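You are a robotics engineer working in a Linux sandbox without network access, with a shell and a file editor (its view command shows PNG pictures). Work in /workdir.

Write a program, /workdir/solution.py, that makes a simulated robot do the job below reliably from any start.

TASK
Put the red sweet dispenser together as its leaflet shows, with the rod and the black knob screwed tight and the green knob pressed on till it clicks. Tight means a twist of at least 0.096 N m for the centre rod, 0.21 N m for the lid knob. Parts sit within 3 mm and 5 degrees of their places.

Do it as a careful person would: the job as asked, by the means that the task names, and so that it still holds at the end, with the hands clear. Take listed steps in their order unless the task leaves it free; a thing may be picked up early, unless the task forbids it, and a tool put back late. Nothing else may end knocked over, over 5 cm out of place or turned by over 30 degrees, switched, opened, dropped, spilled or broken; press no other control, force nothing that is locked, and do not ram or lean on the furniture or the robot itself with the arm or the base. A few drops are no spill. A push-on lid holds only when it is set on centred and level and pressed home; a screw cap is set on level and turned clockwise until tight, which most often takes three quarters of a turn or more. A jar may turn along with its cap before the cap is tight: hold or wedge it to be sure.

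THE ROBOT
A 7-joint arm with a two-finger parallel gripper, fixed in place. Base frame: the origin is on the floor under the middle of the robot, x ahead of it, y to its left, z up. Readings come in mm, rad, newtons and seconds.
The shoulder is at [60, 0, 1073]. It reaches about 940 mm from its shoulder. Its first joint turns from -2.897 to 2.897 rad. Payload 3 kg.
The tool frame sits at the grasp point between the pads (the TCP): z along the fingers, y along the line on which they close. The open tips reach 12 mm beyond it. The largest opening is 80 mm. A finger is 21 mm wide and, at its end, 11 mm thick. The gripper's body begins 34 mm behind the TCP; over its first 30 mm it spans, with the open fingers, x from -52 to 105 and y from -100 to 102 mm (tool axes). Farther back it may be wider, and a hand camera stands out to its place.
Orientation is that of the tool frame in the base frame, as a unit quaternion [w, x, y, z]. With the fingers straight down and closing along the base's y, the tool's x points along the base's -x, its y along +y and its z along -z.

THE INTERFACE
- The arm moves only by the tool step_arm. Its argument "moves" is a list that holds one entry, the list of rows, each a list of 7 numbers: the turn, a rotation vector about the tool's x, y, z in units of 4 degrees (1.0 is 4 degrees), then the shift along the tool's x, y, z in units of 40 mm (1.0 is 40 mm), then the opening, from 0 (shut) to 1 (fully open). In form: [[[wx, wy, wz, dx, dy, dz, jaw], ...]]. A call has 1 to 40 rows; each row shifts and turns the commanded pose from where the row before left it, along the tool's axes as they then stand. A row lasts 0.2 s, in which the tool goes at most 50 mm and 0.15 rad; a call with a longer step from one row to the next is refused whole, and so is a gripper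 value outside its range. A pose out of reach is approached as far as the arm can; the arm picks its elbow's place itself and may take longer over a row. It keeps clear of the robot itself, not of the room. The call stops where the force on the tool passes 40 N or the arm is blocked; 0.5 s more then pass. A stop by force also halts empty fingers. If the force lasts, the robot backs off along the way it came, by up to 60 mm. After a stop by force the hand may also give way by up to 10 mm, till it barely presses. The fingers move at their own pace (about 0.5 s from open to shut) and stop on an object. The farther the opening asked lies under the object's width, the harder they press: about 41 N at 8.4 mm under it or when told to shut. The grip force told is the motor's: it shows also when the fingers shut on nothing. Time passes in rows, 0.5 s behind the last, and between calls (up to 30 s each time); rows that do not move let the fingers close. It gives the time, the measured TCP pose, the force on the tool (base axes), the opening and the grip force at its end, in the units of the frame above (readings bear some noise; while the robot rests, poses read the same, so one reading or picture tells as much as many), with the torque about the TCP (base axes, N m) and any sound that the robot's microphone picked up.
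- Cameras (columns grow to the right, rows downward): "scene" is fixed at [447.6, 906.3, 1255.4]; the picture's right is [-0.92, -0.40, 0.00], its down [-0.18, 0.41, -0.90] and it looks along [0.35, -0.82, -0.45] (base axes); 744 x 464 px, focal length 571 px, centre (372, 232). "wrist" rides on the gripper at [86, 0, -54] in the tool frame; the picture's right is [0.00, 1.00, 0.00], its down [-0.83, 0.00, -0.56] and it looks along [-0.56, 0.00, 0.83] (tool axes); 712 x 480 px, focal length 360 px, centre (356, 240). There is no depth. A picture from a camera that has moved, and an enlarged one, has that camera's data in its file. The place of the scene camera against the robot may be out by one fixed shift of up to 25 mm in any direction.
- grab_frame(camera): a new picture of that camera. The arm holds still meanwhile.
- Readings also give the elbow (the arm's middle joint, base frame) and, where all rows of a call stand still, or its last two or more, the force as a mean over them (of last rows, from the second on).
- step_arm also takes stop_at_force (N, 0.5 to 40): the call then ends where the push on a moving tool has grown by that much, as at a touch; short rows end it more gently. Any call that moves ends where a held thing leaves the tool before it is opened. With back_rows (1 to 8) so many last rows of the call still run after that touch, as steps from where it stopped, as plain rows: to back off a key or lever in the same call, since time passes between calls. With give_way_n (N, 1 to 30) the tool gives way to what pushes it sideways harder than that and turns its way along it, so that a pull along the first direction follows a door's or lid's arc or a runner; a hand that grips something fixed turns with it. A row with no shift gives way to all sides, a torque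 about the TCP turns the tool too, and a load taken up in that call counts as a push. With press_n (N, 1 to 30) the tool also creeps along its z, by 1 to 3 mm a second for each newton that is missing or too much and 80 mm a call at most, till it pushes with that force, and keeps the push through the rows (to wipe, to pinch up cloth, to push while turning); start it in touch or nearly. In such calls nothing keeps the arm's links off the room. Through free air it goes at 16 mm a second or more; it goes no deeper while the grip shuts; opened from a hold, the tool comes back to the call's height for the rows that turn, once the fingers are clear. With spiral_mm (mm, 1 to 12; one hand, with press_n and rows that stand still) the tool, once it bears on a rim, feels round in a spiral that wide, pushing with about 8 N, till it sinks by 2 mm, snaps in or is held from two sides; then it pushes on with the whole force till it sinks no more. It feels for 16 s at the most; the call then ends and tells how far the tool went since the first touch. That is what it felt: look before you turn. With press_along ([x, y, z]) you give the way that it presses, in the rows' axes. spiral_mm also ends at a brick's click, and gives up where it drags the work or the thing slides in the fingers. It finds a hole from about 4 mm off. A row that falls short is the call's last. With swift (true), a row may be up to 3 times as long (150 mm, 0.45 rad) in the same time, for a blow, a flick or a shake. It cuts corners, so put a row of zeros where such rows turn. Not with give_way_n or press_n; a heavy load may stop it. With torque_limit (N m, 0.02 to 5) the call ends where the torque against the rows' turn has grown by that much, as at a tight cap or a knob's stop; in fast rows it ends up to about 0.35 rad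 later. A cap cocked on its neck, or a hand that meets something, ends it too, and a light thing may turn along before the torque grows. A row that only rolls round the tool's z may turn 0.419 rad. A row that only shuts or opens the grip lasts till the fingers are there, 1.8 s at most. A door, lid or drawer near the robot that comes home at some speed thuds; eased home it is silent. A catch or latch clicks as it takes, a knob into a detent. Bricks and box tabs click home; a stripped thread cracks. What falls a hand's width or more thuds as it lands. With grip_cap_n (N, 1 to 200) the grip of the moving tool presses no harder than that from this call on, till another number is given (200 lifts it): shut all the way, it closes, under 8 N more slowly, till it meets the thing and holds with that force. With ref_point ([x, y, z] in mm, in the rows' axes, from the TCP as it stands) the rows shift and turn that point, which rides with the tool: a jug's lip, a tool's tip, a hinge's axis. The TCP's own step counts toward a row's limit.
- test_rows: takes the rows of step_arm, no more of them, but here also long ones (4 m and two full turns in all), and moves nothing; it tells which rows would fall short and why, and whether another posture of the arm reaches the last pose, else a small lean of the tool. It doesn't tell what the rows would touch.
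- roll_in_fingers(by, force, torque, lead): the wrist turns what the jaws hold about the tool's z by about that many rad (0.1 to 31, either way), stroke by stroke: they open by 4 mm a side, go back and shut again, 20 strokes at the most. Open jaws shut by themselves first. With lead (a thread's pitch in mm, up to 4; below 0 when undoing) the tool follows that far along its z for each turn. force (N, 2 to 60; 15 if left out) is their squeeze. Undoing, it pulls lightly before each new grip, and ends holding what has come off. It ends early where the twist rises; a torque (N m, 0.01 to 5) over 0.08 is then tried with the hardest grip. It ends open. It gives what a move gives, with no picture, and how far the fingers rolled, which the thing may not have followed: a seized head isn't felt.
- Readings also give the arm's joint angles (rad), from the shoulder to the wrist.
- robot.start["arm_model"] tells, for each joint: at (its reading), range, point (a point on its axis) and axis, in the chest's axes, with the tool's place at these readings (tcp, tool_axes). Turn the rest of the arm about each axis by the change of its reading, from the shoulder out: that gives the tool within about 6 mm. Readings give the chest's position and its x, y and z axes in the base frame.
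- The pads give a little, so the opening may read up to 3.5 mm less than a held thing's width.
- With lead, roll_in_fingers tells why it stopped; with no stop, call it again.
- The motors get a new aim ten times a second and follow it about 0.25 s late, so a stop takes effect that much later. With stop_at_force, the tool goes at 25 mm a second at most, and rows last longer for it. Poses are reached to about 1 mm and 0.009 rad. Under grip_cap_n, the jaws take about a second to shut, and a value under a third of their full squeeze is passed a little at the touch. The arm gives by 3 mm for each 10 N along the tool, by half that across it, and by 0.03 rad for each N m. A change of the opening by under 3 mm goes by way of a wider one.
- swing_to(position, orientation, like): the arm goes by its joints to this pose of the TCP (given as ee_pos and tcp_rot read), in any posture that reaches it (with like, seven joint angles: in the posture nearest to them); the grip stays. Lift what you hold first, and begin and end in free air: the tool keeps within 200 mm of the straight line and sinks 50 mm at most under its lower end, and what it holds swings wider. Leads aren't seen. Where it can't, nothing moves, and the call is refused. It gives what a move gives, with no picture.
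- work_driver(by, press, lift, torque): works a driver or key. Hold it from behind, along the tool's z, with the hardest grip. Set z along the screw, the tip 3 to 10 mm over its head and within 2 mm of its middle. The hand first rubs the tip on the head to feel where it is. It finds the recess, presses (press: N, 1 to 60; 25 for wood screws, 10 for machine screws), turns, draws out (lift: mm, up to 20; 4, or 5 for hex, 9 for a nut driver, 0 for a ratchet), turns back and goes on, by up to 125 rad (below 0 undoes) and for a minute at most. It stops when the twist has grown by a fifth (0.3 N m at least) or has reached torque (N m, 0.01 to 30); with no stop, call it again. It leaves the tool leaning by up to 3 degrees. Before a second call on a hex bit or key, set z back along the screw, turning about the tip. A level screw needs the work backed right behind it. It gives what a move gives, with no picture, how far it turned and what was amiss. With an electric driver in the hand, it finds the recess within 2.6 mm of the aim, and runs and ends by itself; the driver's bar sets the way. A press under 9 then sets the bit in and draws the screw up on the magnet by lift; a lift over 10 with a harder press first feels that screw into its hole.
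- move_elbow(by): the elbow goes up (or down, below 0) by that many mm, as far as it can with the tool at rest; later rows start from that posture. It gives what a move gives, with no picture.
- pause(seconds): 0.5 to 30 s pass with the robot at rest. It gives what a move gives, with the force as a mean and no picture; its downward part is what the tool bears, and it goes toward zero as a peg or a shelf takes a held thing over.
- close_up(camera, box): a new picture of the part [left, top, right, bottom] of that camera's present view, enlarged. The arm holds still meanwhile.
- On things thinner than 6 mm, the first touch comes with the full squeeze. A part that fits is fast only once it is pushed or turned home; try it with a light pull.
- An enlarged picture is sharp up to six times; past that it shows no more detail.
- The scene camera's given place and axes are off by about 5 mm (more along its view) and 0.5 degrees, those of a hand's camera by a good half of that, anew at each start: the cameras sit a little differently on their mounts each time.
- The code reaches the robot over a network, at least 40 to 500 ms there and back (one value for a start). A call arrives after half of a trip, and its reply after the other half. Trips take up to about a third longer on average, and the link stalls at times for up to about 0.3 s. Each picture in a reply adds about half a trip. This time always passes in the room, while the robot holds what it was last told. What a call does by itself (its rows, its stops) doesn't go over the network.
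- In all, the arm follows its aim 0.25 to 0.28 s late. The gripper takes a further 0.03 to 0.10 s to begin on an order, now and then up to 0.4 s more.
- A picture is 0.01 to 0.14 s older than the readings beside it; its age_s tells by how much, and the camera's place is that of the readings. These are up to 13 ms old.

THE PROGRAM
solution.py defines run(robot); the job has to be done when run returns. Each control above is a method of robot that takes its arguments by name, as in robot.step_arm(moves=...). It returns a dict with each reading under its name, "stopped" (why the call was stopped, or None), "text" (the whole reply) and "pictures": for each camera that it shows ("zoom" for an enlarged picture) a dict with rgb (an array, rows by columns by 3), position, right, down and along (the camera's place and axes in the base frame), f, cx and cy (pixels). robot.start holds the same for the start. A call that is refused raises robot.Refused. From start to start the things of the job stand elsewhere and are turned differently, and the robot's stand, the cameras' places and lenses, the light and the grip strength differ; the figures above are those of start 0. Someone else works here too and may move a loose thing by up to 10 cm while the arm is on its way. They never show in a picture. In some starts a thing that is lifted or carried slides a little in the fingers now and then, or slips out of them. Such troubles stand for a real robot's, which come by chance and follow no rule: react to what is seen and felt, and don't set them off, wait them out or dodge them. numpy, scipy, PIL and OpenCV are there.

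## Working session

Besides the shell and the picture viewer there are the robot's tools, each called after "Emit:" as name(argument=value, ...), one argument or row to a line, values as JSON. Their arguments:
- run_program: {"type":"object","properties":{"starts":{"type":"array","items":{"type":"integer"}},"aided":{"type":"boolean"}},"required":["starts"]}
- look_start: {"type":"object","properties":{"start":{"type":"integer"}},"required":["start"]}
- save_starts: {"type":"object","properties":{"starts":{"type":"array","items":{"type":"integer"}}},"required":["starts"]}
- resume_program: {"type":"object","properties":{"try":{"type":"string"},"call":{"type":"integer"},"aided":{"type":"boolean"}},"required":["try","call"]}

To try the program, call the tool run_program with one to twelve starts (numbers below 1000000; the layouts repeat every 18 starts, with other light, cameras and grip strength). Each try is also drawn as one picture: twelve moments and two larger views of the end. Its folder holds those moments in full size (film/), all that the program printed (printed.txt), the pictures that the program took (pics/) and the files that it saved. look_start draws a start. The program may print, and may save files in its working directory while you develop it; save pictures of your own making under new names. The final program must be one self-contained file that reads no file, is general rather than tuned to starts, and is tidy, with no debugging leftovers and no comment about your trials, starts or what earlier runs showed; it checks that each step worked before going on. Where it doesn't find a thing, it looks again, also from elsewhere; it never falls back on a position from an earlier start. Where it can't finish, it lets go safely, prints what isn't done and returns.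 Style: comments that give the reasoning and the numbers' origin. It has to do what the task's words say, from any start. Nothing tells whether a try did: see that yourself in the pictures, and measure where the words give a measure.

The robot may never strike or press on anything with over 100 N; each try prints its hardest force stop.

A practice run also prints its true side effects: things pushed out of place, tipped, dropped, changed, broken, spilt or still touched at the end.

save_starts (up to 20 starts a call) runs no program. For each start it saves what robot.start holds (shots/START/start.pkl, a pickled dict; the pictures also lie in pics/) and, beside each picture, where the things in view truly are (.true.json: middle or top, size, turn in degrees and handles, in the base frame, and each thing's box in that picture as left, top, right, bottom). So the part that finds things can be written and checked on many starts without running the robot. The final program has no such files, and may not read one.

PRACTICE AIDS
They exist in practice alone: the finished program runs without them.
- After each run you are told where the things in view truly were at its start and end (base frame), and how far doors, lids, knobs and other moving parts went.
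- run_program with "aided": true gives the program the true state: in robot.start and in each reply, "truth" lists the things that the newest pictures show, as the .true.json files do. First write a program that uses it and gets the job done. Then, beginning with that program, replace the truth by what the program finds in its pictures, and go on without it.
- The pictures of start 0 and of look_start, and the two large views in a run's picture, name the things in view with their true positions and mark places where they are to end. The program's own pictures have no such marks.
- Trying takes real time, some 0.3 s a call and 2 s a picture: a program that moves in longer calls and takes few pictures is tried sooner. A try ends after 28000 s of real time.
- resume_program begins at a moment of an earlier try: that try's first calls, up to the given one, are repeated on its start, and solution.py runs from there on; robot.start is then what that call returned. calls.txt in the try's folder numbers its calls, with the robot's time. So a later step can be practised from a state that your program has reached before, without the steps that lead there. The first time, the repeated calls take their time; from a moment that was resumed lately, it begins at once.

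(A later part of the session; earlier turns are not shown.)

```bash
cd /workdir && cat src/e_scene.py
```

```text
# ---------------------------------------------------------------- knowing where things are

TABLE_HEIGHT = 740.0    # a usual table; only the first guess, the pictures give the true height
BOARD_TOP = 12.0
FREE = np.array([4, 4, 4, 6, 6, 4])     # spreads for fit


class Part:
    """A part of the dispenser.

    width: the thickness of what the fingers grip; floor: the height on the part
    that their tips stay above; wall: the radius of the wall, if that is gripped.
    seat: its foot's place on the dispenser; entry: the height at which its foot
    first meets the dispenser. thread: the height at which its thread catches;
    torque: what it is screwed to. sure: the lowest match that counts as seeing it.
    """

    def __init__(self, name, shape, width, floor, seat, entry, wall=0.0, thread=0.0, torque=0.0,
                 sure=0.6):
        self.name, self.shape, self.width, self.floor, self.wall = name, shape, width, floor, wall
        self.seat, self.entry, self.sure = shift(*seat), entry, sure
        self.thread, self.torque = thread, torque


ROD_TOP = 231.5
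# Seats and entries were felt with the parts themselves. The gear and the drum are held high, so
# that the palm clears the rim and the rod. The torques are a quarter or more over what is asked.
PARTS = [
    Part("gear", GEAR, 24, 7, (0, 0, 66), STUD_TOP),
    Part("wheel", WHEEL, 36, 14, (0, 0, 71), STUD_TOP),
    Part("guard", GUARD, 48, 3, (0, 0, 87.5), STUD_TOP),
    Part("rod", ROD, 18, 84, (0, 0, 104), STUD_TOP, thread=111, torque=0.14, sure=0.45),
    Part("drum", DRUM, 3, 95, (0, 0, 95.5), 104, wall=52.4, sure=0.45),
    Part("lid", LID, 39, 10, (0, 0, 200), ROD_TOP),
    Part("black knob", BLACK_KNOB, 30, 2, (0, 0, 224), ROD_TOP, thread=227.5, torque=0.27, sure=0.5),
    Part("green knob", GREEN_KNOB, 34, 4, (*PIN, 60), 71.5, sure=0.5),
    Part("cup", CUP, 54, 15, (*TRAY_RING, 8), 12.4),
]


def spins(step, span=360):
    return [turn(z=a * DEG) for a in np.arange(-span / 2, span / 2 + (span < 360), step)]


def settled(shape, attitude):
    """The thing, turned like this, on a level surface with its middle above the origin."""
    low = carry(attitude, shape.hull - shape.middle)[:, 2].min()
    return shift(z=-low) @ attitude @ shift(*-shape.middle)


def flipped(shape, pose):
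    """The pose with the thing's ends swapped."""
    return pose @ shift(*2 * shape.middle) @ turn(y=np.pi)


@cache
def rests(shape):
    """How a thing can rest: upright, on its side unless it is flat, and on its head."""
    side = min((settled(shape, turn(y=a * DEG)) for a in range(80, 101)),
               key=lambda pose: carry(pose, shape.middle)[2])
    tall = 2 * shape.middle[2] > shape.hull[:, 0].max()
    return [np.eye(4)] + [side] * bool(tall) + [flipped(shape, np.eye(4))] * (shape not in (ROD, DRUM))


def nearest_rest(shape, pose, surface):
    """The pose into which the thing would settle on a surface at this height."""
    rest = min(rests(shape), key=lambda r: abs(tilt(r) - tilt(pose)))
    spin = np.arctan2(pose[1, 2], pose[0, 2]) if tilt(rest) else heading(pose)
    return shift(*carry(pose, shape.middle)[:2], surface) @ turn(z=spin) @ rest


def turns_of(shape, rest):
    """The turns about the vertical that look different: 3 mm at the thing's ends apart, or 20 degrees."""
    if shape is GUARD:
        return spins(20)
    if shape is BOARD:
        return spins(6, 180)
    return spins(min(6 / shape.middle[2] / DEG, 20)) if abs(rest[2, 2]) < 0.3 else [np.eye(4)]


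def spread(shape, sizes):
    """Only the guard and the board show how they are turned about their axis."""
    return sizes * np.r_[np.ones(5), shape in (GUARD, BOARD)]


def sliding(pose):
    """Spreads for fit that let a thing at this pose only slide and spin on a level surface."""
    plumb = np.arange(3) == abs(pose[2, :3]).argmax()
    return np.r_[3 * ~plumb, 4 * plumb]


def overview(angle):
    """A drawn-in tool pose at this bearing, 85 mm above the finished dispenser."""
    return unpolar([angle, 400, TABLE_HEIGHT + 330, 0, 0, 0])


class Scene:
    """What is known of the table and the things on it, and the ways of looking at them."""

    def __init__(self, arm):
        self.arm = arm
        self.places = {}        # shape: pose, for all that isn't in the hand or in the dispenser
        self.fitted = []        # the parts that are in their places
        self.load = None        # (shape, pose in the tool frame) of what the hand holds
        self.mirages = []       # (shape, pose) where a close look showed nothing

    @property
    def site(self):
        return self.places[BASE]

    def things(self, *but):
        known = list(self.places.items()) + [(p.shape, self.site @ p.seat) for p in self.fitted]
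        return [thing for thing in known if thing[0] not in but]

    def hiders(self, *but):
        held = [(self.load[0], self.arm.pose @ self.load[1])] if self.load else []
        return self.things(TABLE, *but) + [h for h in held if h[0] not in but]

    def bulk(self):
        """Points on the hand and on what it holds."""
        points = hand_points(max(self.arm.width, 80 * self.arm.jaw))
        if self.load:
            hull = carry(self.load[1], self.load[0].hull)
            points = np.vstack([points, np.c_[hull, np.zeros(len(hull))]])
        return points

    def go(self, goal):
        """Moves through free air."""
        way = route(self.arm.aim, goal, self.bulk(), self.things())
        if way is None:
            raise Setback("there is no free way")
        for poses, room in way:
            # Rows run straight, but let the elbow wander till a joint meets its end.
            # So where there is room the arm goes by its joints, into a known posture.
            try:
                arrived = room > 15 and self.arm.swing_to(poses[-1], joints(poses[-1]))
            except self.arm.robot.Refused:
                LOG("  swing refused", polar(poses[-1]))
                room = 0
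            if room <= 15:
                arrived = self.arm.follow(poses, 45, 0.14, rest=1)
            if not arrived:
                raise Setback(self.arm.reply["stopped"] or "the arm fell short")

    # ---- where to look from

    def vantages(self, targets, distances):
        """Tool poses with 25 mm of air that have one of the targets just above the fingers."""
        poses = np.array([shift(*target) @ hand(bearing(target) + yaw * DEG, lean * DEG)
                          @ shift(*-carry(MOUNT, (0, -0.1 * distance, distance)))
                          for target in targets for distance in distances
                          for yaw in (-70, -35, 0, 35, 70) for lean in (-25, -12, 0, 15)])
        points = self.bulk() if self.load else hand_points(80)
        return poses[clearance(poses, points, self.things()) > 25]

    def look_from(self, vantage, *ball):
        """A picture from there, past open fingers unless they hold something."""
        self.go(vantage)
        if not self.load and self.arm.jaw < 1:
            self.arm.grip(80)
        return self.arm.look(*ball)

    def sees(self, tool, points, *but):
        x, y, depth = carry(inverse(tool @ MOUNT), points).T
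        framed = (abs(x) < 0.9 * depth) & (y > -0.6 * depth) & (y < 0.25 * depth)
        return framed & unhidden(points, carry(tool, MOUNT[:3, 3]), self.things(TABLE, *but))

    def effort(self, poses):
        """The way to these poses in mm, with a turn of 1 rad taken as 100 mm."""
        here = polar(self.arm.aim)
        return np.array([length((polar(p) - here) * (600, 1, 1, 100, 100, 100)) for p in poses])

    def over_table(self, points, margin=0.0):
        return (abs(carry(inverse(self.places[TABLE]), points)[..., :2]) < TABLE.boxes[0, 1, :2] - margin).all(-1)

    def table_spots(self, step):
        """Points on the free part of the table, as far as the arm reaches."""
        spots = self.places[TABLE][:3, 3] + grid(510, step)
        spots = spots[self.over_table(spots) & (length(spots - SHOULDER) < 980)]
        for shape in (BASE, LEAFLET):
            if shape in self.places:
                spots = spots[shape.distance(carry(inverse(self.places[shape]), spots + 5 * UP)) > 8]
        return spots

    def survey(self):
        """Pictures that between them show nearly every spot of the table twice."""
        spots = self.table_spots(40) + 10 * UP
        targets = self.table_spots(170)
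        poses = self.vantages(targets + np.random.uniform(-40, 40, targets.shape) * (1, 1, 0),
                              (300, 420))
        seen = np.array([self.sees(p, spots) & (length(spots - carry(p, MOUNT[:3, 3])) < 520)
                         for p in poses])
        wanted, views = np.where(seen.any(0), 3.0, 0), []
        while len(views) < 6 and (seen @ wanted).max() > 0.06 * len(spots):
            k = np.argmax(seen @ wanted * (1 - self.effort(poses) / 2500))
            views.append(self.look_from(poses[k]))
            wanted[seen[k]] = np.where(wanted[seen[k]] > 1, 1, 0)
            seen[length(poses[:, :3, 3] - poses[k, :3, 3]) < 100] = False
        return views

    def look_at(self, shape, pose, others=(), margin=None, distance=230):
        """A picture from where the thing shows best, and from another side than the other views.

        With a margin (mm) it is enlarged to the thing and that much round it.
        """
        middle = carry(pose, shape.middle)
        points = carry(pose, shape.hull[thinned(len(shape.hull), 40)])
        poses = self.vantages([middle], (distance + shape.radius / 2, 1.4 * distance))
        if not len(poses):
            raise Setback("there is no place to look from")
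        rays = np.array([carry(p, MOUNT[:3, 3]) for p in poses]) - middle
        merit = (np.array([self.sees(p, points, shape).mean() for p in poses])
                 - self.effort(poses) / 2500 - length(rays) / 800)
        for view in others:
            merit += np.minimum(length(unit(rays) - unit(view.eye - middle)), 0.5)
        return self.look_from(poses[merit.argmax()], *([middle, shape.radius + margin] if margin else []))

    # ---- the dispenser and the furniture

    def reddest(self, views):
        """Where a column of the dispenser's size would be red in all views."""
        column = Shape(colour="red", core=[arc(r, z) for r in (25, 50) for z in (15, 45, 75, 95)])
        spots = (*SHOULDER[:2], TABLE_HEIGHT) + grid(900, 12)
        spots = spots[length((spots - SHOULDER)[:, :2]) < 900]
        return spots[np.prod([colour_share(column, np.eye(4), [view], spots, most=80)
                              for view in views], 0).argmax()]

    def find_dispenser(self):
        """Finds the dispenser from a high, drawn-in pose; returns the picture."""
        self.places = {TABLE: shift(600, 0, TABLE_HEIGHT + 140)}    # stands for all that is unknown
        scene = [View(self.arm.robot.start["pictures"]["scene"], np.zeros(6))]
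        first = bearing(self.reddest(scene))
        for angle in [first, first, 0.0, 0.8, -0.8]:
            view = self.look_from(overview(angle))
            poses = [shift(*self.reddest(scene + [view]))]
            score, site = best_match(BASE, [poses[0] @ s for s in spins(5)], [view], grid(42, 3), 2)
            if score > 0.55:
                self.places = {BASE: fit(BASE, site, [view], sliding(site), windows=(4, 3, 2, 2))}
                return view
            scene = []
        raise Setback("the dispenser isn't to be seen")

    def find_furniture(self, views):
        """The dispenser faces the table's front, and the leaflet stands somewhere behind it."""
        table = self.site
        # Lines on the floor look like the table's front edge, so the nearest clear edge counts.
        for ahead in range(100, -151, -50):
            score, pose = best_match(TABLE_FRONT, [self.site @ s for s in spins(1, 40)], views,
                                     np.arange(ahead, ahead + 51, 3)[:, None] * self.site[:3, 0], 4)
            if score > 0.7:
                table = fit(TABLE_FRONT, pose, views, np.array([6, 0, 0, 0, 0, 2]), windows=(6, 4, 3))
                break
        table = best_match(TABLE_SIDES, [table], views,
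                           np.arange(-300, 301, 6)[:, None] * table[:3, 1], 4)[1]
        table = fit(TABLE_SIDES, table, views, np.array([0, 6, 0, 0, 0, 0]), windows=(5, 4, 3))
        self.places[TABLE] = self.places[SHELVING] = table
        cards = [table @ shift(100, 0, 5) @ s @ turn(y=LEAFLET_LEAN) for s in spins(2, 40)]
        score, card = best_match(LEAFLET, cards, views, grid(200, 6), 4)
        if score > 0.6:
            self.places[LEAFLET] = fit(LEAFLET, card, views, FREE / 2, windows=(6, 4, 3))

    def measure_dispenser(self):
        """Close pictures from five sides give its pose and the camera's offset on the hand."""
        views = []
        for yaw, lean, back, height in [(0, -20, 30, 220), (85, 0, 0, 140), (0, 0, 0, 140),
                                        (-85, 0, 0, 140), (0, 25, 0, 160)]:
            goal = (shift(*self.site[:3, 3]) @ turn(z=bearing(self.site[:3, 3]))
                    @ shift(-back, 0, height) @ hand(yaw * DEG, lean * DEG))
            if clearance([goal], hand_points(80), self.things())[0] > 10:
                views.append(self.look_from(goal))
                if len(views) == 1:
                    self.places[BASE] = best_match(BASE, [self.site @ s for s in spins(2, 16)],
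                                                   views, grid(15, 1.5), 1)[1]
        for _ in range(2):
            self.places[BASE] = calibrate(self.site, views)
        scores = [match(BASE, self.site, [view], slack=0.5)[0] for view in views]
        LOG("calibrated", show(self.site), self.arm.error[:3], self.arm.error[3:] / DEG, np.array(scores))
        SNAP(self, "calibrated", None, views, self.site)
        if len(views) < 4 or min(scores) < 0.6:
            raise Setback("the pictures of the dispenser don't agree")
        self.places[TABLE][2, 3] = self.site[2, 3]
        return views

    def firm_parts(self):
        """The base and the fitted parts that have under 0.5 mm of play, as one shape; what hides it."""
        layers = [(BASE, 0)] + [(p.shape, p.seat[2, 3]) for p in self.fitted
                                if p.shape in (ROD, DRUM, LID, BLACK_KNOB)]
        return stacked(layers), self.hiders(*(shape for shape, _ in layers))

    def track_dispenser(self, views):
        """Follows the dispenser, which stands loose, through small pushes.

        Tells whether it is still about there. A glance past a held part can
        tell that, but its many like rims make any wider search there unsafe.
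        """
        shape, hiders = self.firm_parts()
        seen = fit(shape, self.site, views, np.array([2, 2, 0, 0, 0, 1]), hiders)
        before, after = (match(shape, pose, views, slack=0.4, hiders=hiders, most=1200, least=0.03)[0]
                         for pose in (self.site, seen))
        LOG("  site %.2f %.2f" % (before, after), show(inverse(self.site) @ seen)[[0, 1, 5]])
        if after > max(before + 0.04, 0.65):
            self.places[BASE] = seen
        return max(before, after) > 0.62

    def recover_dispenser(self):
        """Measures the dispenser anew from two sides, wherever within 110 mm it is now."""
        views, site = [], self.site
        for _ in range(2):
            views.append(self.look_at(self.firm_parts()[0], site, views, distance=280))
            shape, hiders = self.firm_parts()
            for reach, step, turns in [(111, 3, spins(4, 96)), (5, 0.7, spins(1, 6))]:
                site = best_match(shape, [site @ s for s in turns], views, grid(reach, step),
                                  0.7 * step, hiders, 500)[1]
            site = fit(shape, site, views, np.array([2, 2, 0, 0, 0, 1]), hiders)
            old, new = (match(shape, pose, views, slack=0.5, hiders=hiders, most=1200, least=0.1)[0]
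                        for pose in (self.site, site))
            LOG("  site anew %.2f %.2f" % (old, new), show(inverse(self.site) @ site)[[0, 1, 5]])
            if new > max(old + 0.02, 0.62):
                self.places[BASE] = site
            site = self.site
        SNAP(self, "anew", None, views, site)

    # ---- loose things

    def is_possible(self, shape, pose):
        """Whether the thing would rest on the table or on something there, and not inside it."""
        hull = carry(pose, shape.hull)
        gap = min(other.distance(carry(inverse(place), hull)).min() for other, place in self.things(shape))
        return -5 < gap < BOARD_TOP + 3 and self.over_table(carry(pose, shape.middle))

    def candidates(self, shape, views, ways, near=None):
        """(match, pose) of the likeliest places where the thing rests in one of these ways, best first."""
        spots = self.table_spots(8)
        if near is not None:
            spots = spots[length((spots - carry(near, shape.middle))[:, :2]) < 125]
        rough = []
        for rest in ways:
            attitudes = [t @ rest for t in turns_of(shape, rest)]
            found = search(shape, attitudes, views, spots)
            if shape not in (BOARD, DRUM) and BOARD in self.places:
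                on_board = spots[BOARD.distance(carry(inverse(self.places[BOARD]), spots)) < 1]
                found = search(shape, attitudes, views, on_board + BOARD_TOP * UP)[:3] + found
            rough += [(pose, len(attitudes)) for pose in found if self.is_possible(shape, pose)][:7]
        found, hiders = [], self.hiders(shape)
        for pose, count in rough:
            middle = shift(*carry(pose, shape.middle))
            turns = spins(90 / count, 360 / count) if count > 1 else [np.eye(4)]
            pose = best_match(shape, [middle @ t @ inverse(middle) @ pose for t in turns], views,
                              grid(7.5, 1.5), 1.2, hiders)[1]
            pose = fit(shape, pose, views, spread(shape, sliding(pose)), hiders, (2.5, 2, 1.5))
            # What shows in only one of many pictures is doubtful, and so is what has misled before.
            score = match(shape, pose, views, slack=1.2, hiders=hiders, least=len(views) / 4)[0]
            score -= 0.15 * sum(other is shape and apart(place, pose) < 25 for other, place in self.mirages)
            if self.is_possible(shape, pose):
                found.append((score, pose))
        return sorted(found, key=lambda f: -f[0])

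    def likeliest(self, shape, views, near=None, toppled=False):
        """(match, pose) of the best candidate. Where it may have toppled, that has to fit better than standing."""
        found = self.candidates(shape, views, rests(shape)[:1], near)
        if toppled and not (found and found[0][0] > 0.85):
            found += [(score - 0.04, pose) for score, pose in self.candidates(shape, views, rests(shape)[1:], near)]
        LOG("  likeliest", NAMES[shape], [(round(s, 2), show(inverse(self.site) @ p)[:3].round().tolist(), round(tilt(p) / DEG)) for s, p in sorted(found, key=lambda f: -f[0])[:3]])
        return max(found, key=lambda f: f[0], default=(0.0, None))

    def note_all(self, views, lost=None):
        """Notes every loose thing anew. Those with a colour come first: they can't be mistaken."""
        loose = [BOARD] + [p.shape for p in PARTS if p not in self.fitted]
        self.places = {shape: pose for shape, pose in self.places.items() if shape not in loose}
        for shape in sorted(loose, key=lambda s: (s is lost, s.colour is None, s is BLACK_KNOB)):
            score, pose = self.likeliest(shape, views, toppled=shape is lost)
            if score > 0.35:
                self.places[shape] = pose

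    def rest_pose(self, shape, pose, views):
        """The match and pose of a free fit; a thing that rests level on something is held to that."""
        hiders = self.hiders(shape)
        pose = fit(shape, pose, views, spread(shape, FREE), hiders, (3, 2, 1.5, 1, 0.8, 0.6))
        LOG("  free", show(inverse(self.site) @ pose))
        for surface in self.site[2, 3] + np.array([0, BOARD_TOP]):
            rest = nearest_rest(shape, pose, surface)
            if (abs(tilt(rest) - tilt(pose)) < 6 * DEG
                    and length(carry(rest, shape.middle) - carry(pose, shape.middle)) < 3):
                pose = fit(shape, rest, views, spread(shape, sliding(rest)), hiders)
        return match(shape, pose, views, slack=0.7, hiders=hiders)[0] * self.is_possible(shape, pose), pose

    def any_attitude(self, shape, pose, views):
        """The best match near pose with the thing's axis pointing any way."""
        middle = carry(pose, shape.middle)
        axes = [turn(z=a) @ turn(y=slant) for slant in np.arange(0, 181, 15) * DEG
                for a in np.linspace(0, 2 * np.pi, max(1, int(24 * np.sin(slant))), endpoint=False)]
        shifts = np.vstack([grid(12, 3) + z * UP for z in range(-6, 16, 3)])
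        poses = [shift(*middle) @ axis @ shift(*-shape.middle) for axis in axes]
        return self.rest_pose(shape, best_match(shape, poses, views, shifts, 2, self.hiders(shape), 60)[1], views)

    def right_way_round(self, shape, pose, views):
        """The drum's two ends are alike."""
        if shape in (DRUM, BLACK_KNOB, GREEN_KNOB) and pose[2, 2] < 0:
            return flipped(shape, pose)
        return pose

    def inspect(self, part):
        """Measures the part from two sides; tells whether it was found near its last place."""
        shape, pose = part.shape, self.places[part.shape]
        views = [self.look_at(shape, pose)]
        stayed = match(shape, pose, views, grid(4, 1), 1.2, self.hiders(shape)).max()
        score, elsewhere = self.likeliest(shape, views, pose, toppled=stayed < part.sure + 0.15)
        if score > stayed + 0.1:
            pose = self.places[shape] = elsewhere
        views.append(self.look_at(shape, pose, views, margin=25))
        pose = best_match(shape, [pose], views, grid(8, 1), 1.0, self.hiders(shape))[1]
        score, pose = self.rest_pose(shape, pose, views)
        if score < part.sure + 0.2 or tilt(pose) > 0:
            other = self.any_attitude(shape, pose, views)
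            score, pose = other if other[0] > score + 0.03 else (score, pose)
        pose = self.right_way_round(shape, pose, views)
        SNAP(self, "inspect", part, views, pose)
        LOG("inspect", part.name, round(stayed, 2), round(score, 2), show(inverse(self.site) @ pose)[:3], round(tilt(pose) / DEG), TRUE(part, pose))
        if score > part.sure:
            self.places[shape] = pose
        else:
            self.mirages.append((shape, self.places[shape]))
        return score > part.sure

    def locate(self, part):
        """The part's pose, from close by; where it isn't found there, the whole table is searched."""
        for attempt in range(4):
            if attempt:
                self.note_all(self.survey(), lost=part.shape)
            for _ in range(2):
                with suppress(Setback):     # the place may be one that the camera can't get at
                    if part.shape in self.places and self.inspect(part):
                        return self.places[part.shape]
        raise Setback("it isn't to be seen")
```

```bash
cd /workdir && head -c 29000 src/f_job.py
```

```text
# ---------------------------------------------------------------- the job

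PITCH = 1.25        # both threads are M8
FINGER_ROOM = 9.0   # between each open finger and the part on the way down
HOVER = 50.0        # above the grip: the fingertips are then clear of the tallest stud
CRAMPED = 2.5       # the cost of a grip with only a few mm round both fingers and hand
GIVE = 0.3          # mm for each N along the tool, from the data sheet


def raised(tools, by):
    """Tool poses moved upward, but square to the closing line so that the fingers pass the part."""
    tools = np.array(tools)
    closing = tools[..., :3, 1]
    tools[..., :3, 3] += by * unit(UP - closing * closing[..., 2:])
    return tools


class Job(Scene):
    """Picks the parts up one by one and puts them in their places."""

    def __init__(self, arm):
        super().__init__(arm)
        self.missed = []        # tool poses of grips that didn't work
        self.moved = []         # the parts that have been stood aside

    # ---- choosing grips

    def awkwardness(self, poses, opening, obstacles, rises, least=0.5):
        """For tool poses and those above them: 0 with room all round, infinite where they don't fit."""
        poses = np.array(poses)
        points = hand_points(opening)
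        body, fingers = points[:len(HAND)], points[len(HAND):]
        around = [o for o in obstacles if o[0] is not TABLE]
        _, _, skew, roll, _ = posture(poses)
        cost = 0.1 * abs(roll) + 4 * skew
        for rise in rises:
            live = np.flatnonzero(np.isfinite(cost))
            if not len(live):
                break
            above = raised(poses[live], rise)
            rooms = np.array([clearance(above, body, obstacles), clearance(above, fingers, around),
                              clearance(above, fingers, [(TABLE, self.places[TABLE])])])
            cramped = (1 - rooms[:2] / [[20], [8]]).clip(0).sum(0) / len(rises)
            cost[live] += np.where(rooms.min(0) > least, 2 * cramped, np.inf)
        return cost

    def best_seating(self, part, grip, least=0.5):
        """(cost, pose, room for a clockwise stroke) of the part's best turn in its seat."""
        seats = [self.site @ part.seat @ s for s in ([np.eye(4)] if part.shape is GUARD else spins(10))]
        cost = self.awkwardness(np.array(seats) @ grip, part.width + 8, self.things(part.shape),
                                (0, part.entry - part.seat[2, 3] + 8, HOVER, HOVER + 25), least)
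        strokes = np.cumprod([np.roll(np.isfinite(cost), k) for k in range(1, 31)], 0).sum(0) * 10 * DEG
        if part.torque:
            # A screw may be let go only once it has caught, so its first stroke should be long.
            cost = np.where(strokes > 2, cost + 0.5 * (300 * DEG - strokes), np.inf)
        return cost.min(), seats[cost.argmin()], strokes[cost.argmin()]

    def best_parking(self, part, grip, least=0.5):
        """(cost, pose) for putting the part on a free spot of the table near the dispenser.

        It may be let go at under half the slant at which it would tip over. The
        hand can't turn it by more than a right angle at a time, so where it can't be
        stood up it is laid on its side, top towards the robot, to be gripped from there.
        """
        shape, spots = part.shape, self.table_spots(40)
        radius = shape.hull[:, 0].max()
        room = np.min([other.distance(carry(inverse(place), spots + 5 * UP))
                       for other, place in self.things(TABLE, shape)], 0) - shape.radius
        merit = np.where(self.over_table(spots, 90) & (room > 0),
                         room.clip(max=70) - 0.1 * length(spots - self.site[:3, 3]), -1e3)
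        slants = list(np.arange(0, 0.45 * np.arctan2(radius, shape.middle[2]), 12 * DEG))
        for slant in slants + [90 * DEG, 102 * DEG] * (shape in (ROD, BLACK_KNOB, GREEN_KNOB, CUP, DRUM)):
            attitudes = [shift(z=2 * (slant > 1)) @ settled(shape, turn(*side * slant * grip[:3, 1]))
                         for side in {np.sign(slant), -np.sign(slant)}]
            stands = np.array([shift(*spots[k]) @ s @ attitude for k in np.argsort(-merit)[:6]
                               for s in spins(30) for attitude in attitudes])
            cost = 5 * slant + self.awkwardness(stands @ grip, part.width + 8, self.things(shape), (0, HOVER), least)
            cost += (slant > 1) * dot(stands[:, :2, 2], unit(stands[:, :2, 3] - SHOULDER[:2]))[:, 0]
            if np.isfinite(cost.min()):
                break
        return cost.min(), stands[cost.argmin()]

    def grip_at(self, part, pose, yaw, lean, roll=0.0, offset=(0, 0, 0)):
        """A tool pose on the part. It leans about the line on which the fingers close.

        A round grip allows any such lean. The drum's axis is kept on the side
        where the hand bulges less, and a rod that lies is held near its middle.
        """
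        if tilt(pose) > 135 * DEG:
            pose = flipped(part.shape, pose)
        floor = ROD.middle[2] - 12 if part.shape is ROD and tilt(pose) > 45 * DEG else part.floor
        height = floor + 1.5 + 11.5 * np.cos(lean) + 10.5 * abs(np.sin(lean))
        tool = pose @ turn(z=yaw) @ shift(*offset) @ shift(0, part.wall, height) @ hand(0, lean) @ turn(x=roll)
        # On a part that lies, the fingertips are drawn back from the table, by 8 mm at most.
        lowest = tool[2, 3] + 11.5 * tool[2, 2] - 10.5 * abs(tool[2, 0])
        return shift(z=np.clip(self.site[2, 3] + 2 - lowest, 0, 8)) @ tool

    def regret(self, tools):
        """The cost of trying again what has failed."""
        return np.array([2.0 * sum(apart(tool, old) < 20 and length(rotvec(inverse(tool) @ old)) < 0.4
                                   for old in self.missed) for tool in tools])

    def choose_grip(self, part, pose, ending):
        """(cost, tool pose) of the grip that best suits both where the part is and where it goes."""
        # A screw is started by turning the hand round it, which needs a nearly upright hand.
        screwing = part.torque and ending == self.best_seating
        best = (np.inf, None)
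        for lean in sorted(np.arange(-90, 91, 5) * DEG, key=abs):
            leaning = abs(lean) * (5 if screwing else 1.5)
            if leaning > best[0] or abs(lean) > tilt(pose) + (11 if screwing else 61) * DEG:
                break
            tools = [self.grip_at(part, pose, yaw, lean) for yaw in np.arange(0, 360, 10) * DEG]
            cost = leaning + self.regret(tools) + self.awkwardness(
                tools, part.width + 2 * FINGER_ROOM, self.things(part.shape), (0, 20, HOVER))
            # Only the guard isn't round, so that it matters where round it the grip is.
            for k in np.argsort(cost)[:len(cost) if part.shape is GUARD else 1]:
                if cost[k] < best[0]:
                    total = cost[k] + ending(part, inverse(pose) @ tools[k])[0]
                    best = min(best, (total, tools[k]), key=lambda b: b[0])
        LOG("grip", part.name, ending.__name__, round(best[0], 2), best[1] is not None and polar(best[1]) / (DEG, 1, 1, DEG, DEG, DEG))
        return best

    def cramped_grip(self, part, pose):
        """(tool pose, opening) for a part that is hemmed in: a search for the grip with most room.

        A low part may be gripped high, a little askew, and off centre, so that the
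        closing fingers drag it along; 7 mm of it stay between the pads.
        """
        low = part.shape.middle[2] < 20
        spare = min(2 * part.shape.middle[2] - part.floor - 8.5, 9)
        # Yaw, lean, roll, and the offsets along the pads, along the closing line and upward.
        limits = np.array([np.inf, 45 * DEG + np.arcsin(length(pose[:2, 2]).clip(max=1)), 15 * DEG * low, 5, min(18, 36 - part.width / 2) * low, spare])
        obstacles = [(other, place) for other, place in self.things(part.shape, TABLE)
                     if other.distance(carry(inverse(place), pose[:3, 3])) < 250]
        random = np.random.default_rng(len(self.missed))

        def opening(x):
            return part.width + 2 * abs(x[4]) + 8 + 20 * abs(x[2])

        def rated(x):
            x = x.clip(-limits, limits)
            x[5] = np.clip(x[5], 0, max(spare - part.width / 2 * abs(x[2]), 0))
            tool, points = self.grip_at(part, pose, *x[:3], x[3:]), hand_points(opening(x))
            room = min(clearance([raised(tool, rise) for rise in (0, 20, HOVER)], points, obstacles).min(),
                       clearance([tool], points, [(TABLE, self.places[TABLE])])[0] + 3)
            return min(room, 8) - length(x[2:] * (4, 0.1, 0.04, 0.1)) - self.regret([tool])[0], room, x, tool

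        sizes = np.r_[np.pi, limits[1:]]
        found = [rated(random.uniform(-1, 1, 6) * sizes) for _ in range(600)]
        for scale in (0.3, 0.25, 0.2, 0.15, 0.1, 0.07):
            found = sorted(found, key=lambda f: -f[0])[:20]
            found += [rated(f[2] + scale * random.normal(size=6) * sizes * (0.2, 0.5, 1, 1, 1, 1))
                      for f in found for _ in range(10)]
        _, room, x, tool = max(found, key=lambda f: f[0])
        LOG("cramped", part.name, round(room, 1), x / (DEG, DEG, DEG, 1, 1, 1), polar(tool) / (DEG, 1, 1, DEG, DEG, DEG))
        if room < -1:
            raise Setback("no grip suits it")
        return tool, opening(x)

    # ---- holding

    def holds(self, part):
        """The pads give by up to 3.5 mm; shut on nothing they read 0."""
        return max(part.width - 4.5, 0.8) < self.arm.width < part.width + 3

    def last_look(self, part):
        """Where the part is now, in case it was moved while the arm was on its way."""
        shape, pose, hiders = part.shape, self.places[part.shape], self.hiders(part.shape)
        views = [self.arm.look(carry(pose, shape.middle), shape.radius + 15)]
        if unhidden(carry(pose, shape.hull), views[0].eye, hiders).mean() < 0.5:
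            LOG("last look hidden")
            return pose
        seen = best_match(shape, [pose], views, grid(6, 0.5), 0.5, hiders)[1]
        seen = fit(shape, seen, views, spread(shape, sliding(seen) / 2), hiders, (1, 0.8, 0.6, 0.6))
        score = match(shape, seen, views, slack=0.6, hiders=hiders)[0]
        SNAP(self, "last look", part, views, seen)
        LOG("last look", round(score, 2), show(inverse(pose) @ seen)[[0, 1, 5]], TRUE(part, seen))
        if score < part.sure:
            raise Setback("it isn't where it was")
        return seen

    def take_hold(self, part, tool, opening=None):
        """Grips the part with the tool at this pose."""
        arm, shape = self.arm, part.shape
        grip = inverse(self.places[shape]) @ tool
        self.missed.append(tool)        # until it has worked
        self.go(raised(tool, HOVER))
        pose = self.places[shape] = self.last_look(part)
        arm.grip(opening or part.width + 2 * FINGER_ROOM)
        arm.follow([raised(pose @ grip, 25), pose @ grip], 4, stop_at_force=5)
        if apart(arm.pose, pose @ grip) > 3:
            LOG("  met", show(inverse(pose @ grip) @ arm.pose), arm.force)
            raise Setback("the fingers met something")
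        arm.grip(0)
        LOG("gripped", arm.width, arm.reply["grip_force"], arm.force, show(inverse(pose @ grip) @ arm.pose))
        if not self.holds(part):
            raise Setback("the fingers didn't shut on it")
        self.missed.pop()
        # The pads square and centre what they grip.
        held = inverse(arm.pose) @ pose
        point = carry(held, grip[2, 3] * UP)
        squared = swing(held[:3, 2], unit(held[:3, 2] * (1, 0, 1)))
        self.load = (shape, shift(point[0], -part.wall, point[2]) @ squared @ shift(*-point) @ held)
        del self.places[shape]
        self.check_load(part, lifted=False)

    def lift(self, part, height):
        """Tells whether the part came up. None weighs 3 N, and 11 N would lift the dispenser."""
        start = self.arm.aim
        free = self.move(part, [shift(z=height) @ start], 4, stop_at_force=6)
        if not free:
            self.move(part, [start], 2, stop_at_force=6)
        return free

    def check_load(self, part, lifted=True):
        """Looks whether the part has slid in the fingers; returns the picture."""
        arm, shape = self.arm, part.shape
        if not self.holds(part):
            raise Setback("it slipped out of the fingers")
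        pose, hiders = arm.pose @ self.load[1], self.hiders(shape, BASE, *(p.shape for p in self.fitted))
        view = arm.look(carry(pose, shape.middle), shape.radius + 60)
        pose = arm.pose @ self.load[1]
        SNAP(self, "load", part, [view], pose)
        # Between two pads it can only shift along them and pivot; while it stands, only shift level.
        shifts = grid(15, 1, arm.pose[:3, 0], arm.pose[:3, 2])
        guesses = [pose, best_match(shape, [pose], [view], shifts[lifted | (abs(shifts[:, 2]) < 1.5)], 0.6, hiders)[1]]
        if lifted:
            pivots = [arm.pose @ turn(y=a * DEG) @ self.load[1] for a in range(-30, 31, 2)]
            guesses.append(best_match(shape, pivots, [view], shifts, 0.6, hiders)[1])
        # Each wider guess has to fit clearly better than all before it.
        best = match(shape, pose, [view], slack=0.4, hiders=hiders)[0]
        scores, was = [best], self.load[1]
        for guess in guesses:
            for _ in range(2):
                guess = fit(shape, guess, [view], spread(shape, FREE / 2), hiders, (1.5, 1.2, 1, 0.8, 0.6))
            score = match(shape, guess, [view], slack=0.4, hiders=hiders)[0]
            if score > max(best + 0.09, part.sure):
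                self.load = (shape, inverse(arm.pose) @ guess)
            best = max(best, score)
            scores.append(score)
        LOG("  in hand", np.array(scores), show(self.load[1] @ inverse(was)).round(1), TRUE(part, arm.pose @ self.load[1], arm.pose), "SLID" * int(was is not self.load[1]))
        return view

    def release(self, part):
        """Opens just enough for the narrow well, and draws the hand up."""
        arm = self.arm
        if self.load:
            self.places[part.shape], self.load = arm.pose @ self.load[1], None
        if arm.width < part.width + 5:
            arm.grip(part.width + 8)
        arm.follow([raised(arm.aim, HOVER)], 5, stop_at_force=8)
        if clearance([arm.aim], hand_points(80), self.things())[0] > 0:
            arm.grip(80)

    def set_down(self, part):
        """Puts the held part on the table, to be gripped anew."""
        self.check_load(part)
        grip = inverse(self.load[1])
        cost, stand = self.best_parking(part, grip, least=-1.5)
        if not np.isfinite(cost):
            raise Setback("there is no place to put it down")
        self.go(shift(z=30) @ stand @ grip)
        self.check_load(part)
        self.move(part, [shift(z=5) @ stand @ inverse(self.load[1])], 4, stop_at_force=4)
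        self.move(part, [shift(z=-10) @ self.arm.aim], 0.8, stop_at_force=2.5)
        LOG("  set down", show(inverse(self.site) @ self.arm.pose @ self.load[1]), self.arm.force)
        self.ease(part)
        self.release(part)
        self.places[part.shape] = nearest_rest(part.shape, stand, self.site[2, 3])

    # ---- putting in

    def foot(self):
        """The held part's foot, in the dispenser's frame."""
        return carry(inverse(self.site) @ self.arm.pose, self.load[1][:3, 3])

    def move(self, part, poses, *steps, **options):
        """Follows poses with the part in the hand; tells whether nothing stopped it."""
        whole = self.arm.follow(poses, *steps, **options)
        if not self.holds(part):
            raise Setback("it slipped out of the fingers")
        return whole

    def bring(self, part):
        """Holds the part just over its seat, level and centred; returns the room for a stroke."""
        # The cup waits a little in front of its place, clear of the chute.
        hover = shift(*(-6 if part.shape is CUP else 0) * self.site[:3, 0]
                      + (part.entry - part.seat[2, 3] + 18) * UP)
        doubted = False
        for _ in range(6):
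            held, site = self.load[1], self.site
            # The hand's model has margins of 1 mm and more, which a slide may use up.
            cost, seat, stroke = self.best_seating(part, inverse(held), least=-1)
            if not np.isfinite(cost):
                raise Setback("it can't be put in as it is held")
            self.go(hover @ seat @ inverse(held))
            if not self.track_dispenser([self.check_load(part)]) and not doubted:
                self.recover_dispenser()
                doubted = True
            elif self.load[1] is held and apart(self.site, site) < 2:
                return stroke
        raise Setback("it keeps sliding in the fingers")

    def centre(self, part, place):
        """Brings the foot over this place, 2 mm above the entry.

        Only by shifts: a turn, however small, would leave the hand up to half a degree off.
        """
        for height in (4, 3, 2):
            miss = np.r_[place, part.entry + height] - self.foot()
            self.move(part, [shift(*self.site[:3, :3] @ miss) @ self.arm.aim], 2, stop_at_force=5)
            LOG("  centred", self.foot())

    def lower(self, part, height, step, force):
        """Lowers the foot to this height, or till it bears on something; returns its height."""
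        self.move(part, [shift(z=height - self.foot()[2]) @ self.arm.aim], step, stop_at_force=force)
        LOG("  lowered", self.foot(), self.arm.force, bool(self.arm.reply["stopped"]))
        return self.foot()[2]

    def press(self, part, force, rows, **options):
        """Pushes straight down, however the hand leans; returns the foot's height."""
        self.move(part, [self.arm.aim], rest=rows, press_n=force,
                  press_along=(-self.arm.aim[2, :3]).tolist(), **options)
        LOG("  press", force, options, self.foot(), self.arm.force, self.arm.reply["moment"], self.arm.reply["stopped"], EXTRA(self.arm.reply))
        return self.foot()[2]

    def ease(self, part):
        """Takes the push off."""
        self.move(part, [shift(z=GIVE * max(self.arm.force[2], 0)) @ self.arm.aim], 1)

    def find_snag(self, part):
        """Lifts the part off what it bears on; returns the level direction from its axis to that.

        The place follows from how the force and the torque on the tool change.
        """
        arm = self.arm
        self.press(part, 3.5, 6)
        tool, foot = arm.pose[:3, 3], carry(arm.pose, self.load[1][:3, 3])
        force, moment = arm.force, np.array(arm.reply["moment"])
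        self.move(part, [shift(z=4) @ arm.aim], 2, rest=3)
        force, moment = force - arm.force, 1000 * (moment - arm.reply["moment"])
        snag = tool + np.cross(force, moment) / max(force @ force, 1)
        snag += force * (foot - snag)[2] / max(force[2], 1)
        LOG("  snag", force, (self.site[:3, :3].T @ (snag - foot)).round(), self.foot())
        return unit((self.site[:3, :3].T @ (snag - foot))[:2])

    def is_down(self, part):
        return self.foot()[2] < part.seat[2, 3] + 1.8

    def slide_on(self, part):
        """For the parts that chamfers guide over the post or the rod."""
        depth = part.seat[2, 3]
        self.centre(part, part.seat[:2, 3])
        self.lower(part, depth - 2, 1.5, 5)
        for options in ({}, {}, {"spiral_mm": 3}):
            if part.shape is GUARD and self.foot()[2] < depth + 5:
                self.clear_keys(part)
            if not self.is_down(part):
                self.press(part, 8, 12, **options)
        return self.is_down(part)

    def clear_keys(self, part):
        """Two keys, 3 mm high, leave the guard 4 degrees each way: it is turned off the one it is on."""
        for _ in range(4):
            if not self.is_down(part):
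                side = np.sign(self.find_snag(part)[1])
                axis = shift(*carry(self.arm.pose, self.load[1][:3, 3]))
                self.move(part, [axis @ turn(z=side * 4 * DEG) @ inverse(axis) @ self.arm.aim], 2, 0.02)
                self.lower(part, part.seat[2, 3] - 2, 0.8, 4)

    def sink_drum(self, part):
        """Its recess has half a mm of play and no chamfer: a ring of places is tried round it.

        Once it is well inside, it settles level by itself when it is let go.
        """
        depth = part.seat[2, 3]
        for place in [(0, 0)] + [0.9 * np.array([np.cos(a), np.sin(a)]) for a in np.arange(5) * 144 * DEG]:
            self.centre(part, place)
            if self.lower(part, depth - 2, 0.6, 3) < depth + 4:
                if not self.is_down(part):
                    self.press(part, 6, 8)
                return True
        return False

    def stand_cup(self, part):
        """The chute overhangs its place by 1.5 mm, so it goes down in front, within the ring's play."""
        place, depth = part.seat[:2, 3], part.seat[2, 3]
        self.centre(part, place - (1.5, 0))
        if self.lower(part, depth + 1, 1, 4) < depth + 3:
            self.move(part, [shift(*self.site[:3, :2] @ (place - self.foot()[:2])) @ self.arm.aim], 1,
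                      stop_at_force=3)
            self.lower(part, depth - 2, 0.6, 3)
        return self.is_down(part)

    def snap_on(self, part):
        """Presses till the click and no harder, since a hard push also pries it sideways."""
        arm = self.arm
        arm.heard = ""
        self.centre(part, part.seat[:2, 3])
        self.lower(part, part.seat[2, 3] - 3, 0.8, 5)
        for force, options in [(8, {}), (12, {"spiral_mm": 3}), (20, {})]:
            if "snap" not in arm.heard:
                self.press(part, force, 8, **options)
        return "snap" in arm.heard.split("pop")[-1]

    def start_thread(self, part, stroke):
        """Turns the part onto its stud in one stroke, then tries it with a light pull."""
        arm = self.arm
        self.centre(part, part.seat[:2, 3])
        self.lower(part, part.thread - 4, 0.8, 4)
        if self.press(part, 4, 6) > part.thread + 2.5:      # it stands on the stud's end
            if self.press(part, 5, 8, spiral_mm=3) > part.thread + 2.5:
                return False
        axis = shift(*carry(arm.pose, self.load[1][:3, 3]))
        stroke = min(stroke, ROLL_LIMITS[1] - 0.3 - arm.reply["joint angles"][6])
        turned = [axis @ shift(z=-PITCH * a / 2 / np.pi) @ turn(z=-a) @ inverse(axis) @ arm.aim
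                  for a in np.linspace(0, stroke, 38)[1:]]
        self.move(part, turned, turn_step=0.145, press_n=4, press_along=(-arm.aim[2, :3]).tolist())
        LOG("  stroke", stroke, self.foot(), arm.force, arm.reply["stopped"], arm.reply["moment"])
        self.ease(part)
        start = arm.aim
        fast = not self.move(part, [shift(z=5) @ start], 0.4, stop_at_force=3)
        LOG("  pull", self.foot(), arm.force, fast)
        if fast:
            self.move(part, [start], 1)
        return fast

    def tighten(self, part):
        """Rolls the started part in the upright hand till the twist is reached."""
        arm = self.arm
        axis = carry(inverse(self.site) @ arm.pose, self.load[1][:3, 3])
        arm.grip(part.width + 12)
        self.places[part.shape], self.load = self.site @ shift(*axis), None
        arm.follow([self.site @ shift(*axis + (part.floor + 13) * UP)
                    @ hand(heading(inverse(self.site) @ arm.aim @ DOWN))], 2)
        for _ in range(6):
            arm.take(arm.robot.roll_in_fingers(by=31, force=15, torque=part.torque, lead=PITCH))
            arm.jaw = arm.width / 80
            LOG("  roll", show(inverse(self.site) @ arm.pose @ DOWN), arm.reply["stopped"], EXTRA(arm.reply), arm.reply["time"])
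            if "rose to the torque" in (arm.reply["stopped"] or ""):
                return
            if arm.width < part.width / 2:
                raise Setback("it fell off its thread")
        raise Setback("it doesn't get tight")

    def insert(self, part):
        """Puts the held part in, lifting it off and looking anew where it doesn't go."""
        way_in = {DRUM: self.sink_drum, GREEN_KNOB: self.snap_on, CUP: self.stand_cup}
        for attempt in range(3):
            if attempt:
                self.check_load(part)
                self.recover_dispenser()
            stroke = self.bring(part)
            if part.torque:
                if self.start_thread(part, stroke):
                    return self.tighten(part)
            elif way_in.get(part.shape, self.slide_on)(part):
                return self.ease(part)
            LOG("  AGAIN")
            if not self.lift(part, part.entry + 10 - self.foot()[2]):       # it has caught after all
                return self.tighten(part) if part.torque else None
        raise Setback("it doesn't go in")

    def is_seated(self, part):
        """Looks whether the part sits within 2.5 mm and 4.5 degrees, if need be from other sides."""
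        shape = part.shape
        self.places[shape] = self.site @ part.seat
        views = [self.arm.look()]
        for attempt in range(2):
            if attempt:
                self.recover_dispenser()
                views.append(self.look_at(shape, self.site @ part.seat, views, margin=60))
            else:
                self.track_dispenser(views)
            seat, hiders = self.site @ part.seat, self.hiders(shape)
            SNAP(self, "seated", part, views, seat)
            pose = fit(shape, seat, views, spread(shape, FREE / 2), hiders, (3, 2, 1.5, 1, 0.8, 0.6))
            score = match(shape, pose, views, slack=0.7, hiders=hiders)[0]
            LOG("seated", part.name, round(score, 2), show(inverse(seat) @ pose), TRUE(part, pose), self.arm.reply["time"])
            rise = (carry(pose, shape.hull) - carry(seat, shape.hull))[:, 2]
            if (score > part.sure + 0.1 and apart(pose, seat) < 2.5 and abs(rise).max() < 3
                    and length(rotvec(inverse(seat) @ pose)) < 4.5 * DEG):
                del self.places[shape]
                return True
        return False

    # ---- the steps

    def free_hand(self, part):
        """Brings the hand back to free air, empty."""
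        arm = self.arm
        if self.load and self.holds(part):
            return self.set_down(part)
        if self.load:       # what slipped out is sought below the hand
            self.places[part.shape] = nearest_rest(part.shape, arm.pose @ self.load[1], self.site[2, 3])
            self.load = None
        if clearance([arm.aim], self.bulk(), self.things())[0] < 10:
            self.release(part)

    def move_aside(self, part):
        """Stands the part upright on a free spot, or at least brings it nearer to that."""
        pose = self.places[part.shape]
        cost, tool = self.choose_grip(part, pose, self.best_parking)
        if cost < CRAMPED + 4 * tilt(pose) + 6 * (tilt(pose) > 1):
            self.take_hold(part, tool)
        else:
            self.take_hold(part, *self.cramped_grip(part, pose))
        if not self.lift(part, 40):
            self.release(part)
            raise Setback("it doesn't come up")
        self.set_down(part)
        self.moved.append(part)

    def put_in(self, part):
        """A part that leans, lies, or can't well be gripped as its seat needs, is stood elsewhere first."""
        pose = self.locate(part)
        cost, tool = self.choose_grip(part, pose, self.best_seating) if tilt(pose) < 6 * DEG else (np.inf, None)
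        if tool is None or cost > CRAMPED + 1 + 2 * self.moved.count(part):
            self.move_aside(part)
            raise Setback("it can't be gripped as its seat needs")
        self.take_hold(part, tool)
        if self.lift(part, 40):
            self.insert(part)
        elif part.torque and length(self.foot()[:2]) < 3:       # it is on its thread already
            self.tighten(part)
        self.release(part)
        if not self.is_seated(part):
            raise Setback("it isn't in its place")
        self.fitted.append(part)

    def shut_in(self, part):
        """Whether the dispenser, once it is tall, may keep the hand from the part."""
        if part.shape not in self.places:
            return True
        before = PARTS[:PARTS.index(part)]
        then = Job(self.arm)
        then.fitted = before
        then.places = {shape: pose for shape, pose in self.places.items()
                       if all(shape is not p.shape for p in before)}
        pose = self.places[part.shape]
        # Its radius, 59 mm, and the reach of the hand or the forearm's plate, 135 mm, come to under 220 mm.
        return apart(pose, self.site) < 220 and then.choose_grip(part, pose, then.best_parking)[0] > CRAMPED

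    def fetch_out(self, part):
        self.locate(part)
        if self.shut_in(part):
            self.move_aside(part)

    def persist(self, step, part, attempts):
        """Does the step; after a setback it frees the hand and begins anew from what it sees."""
        for _ in range(attempts):
            try:
                if self.load:
                    sel
```

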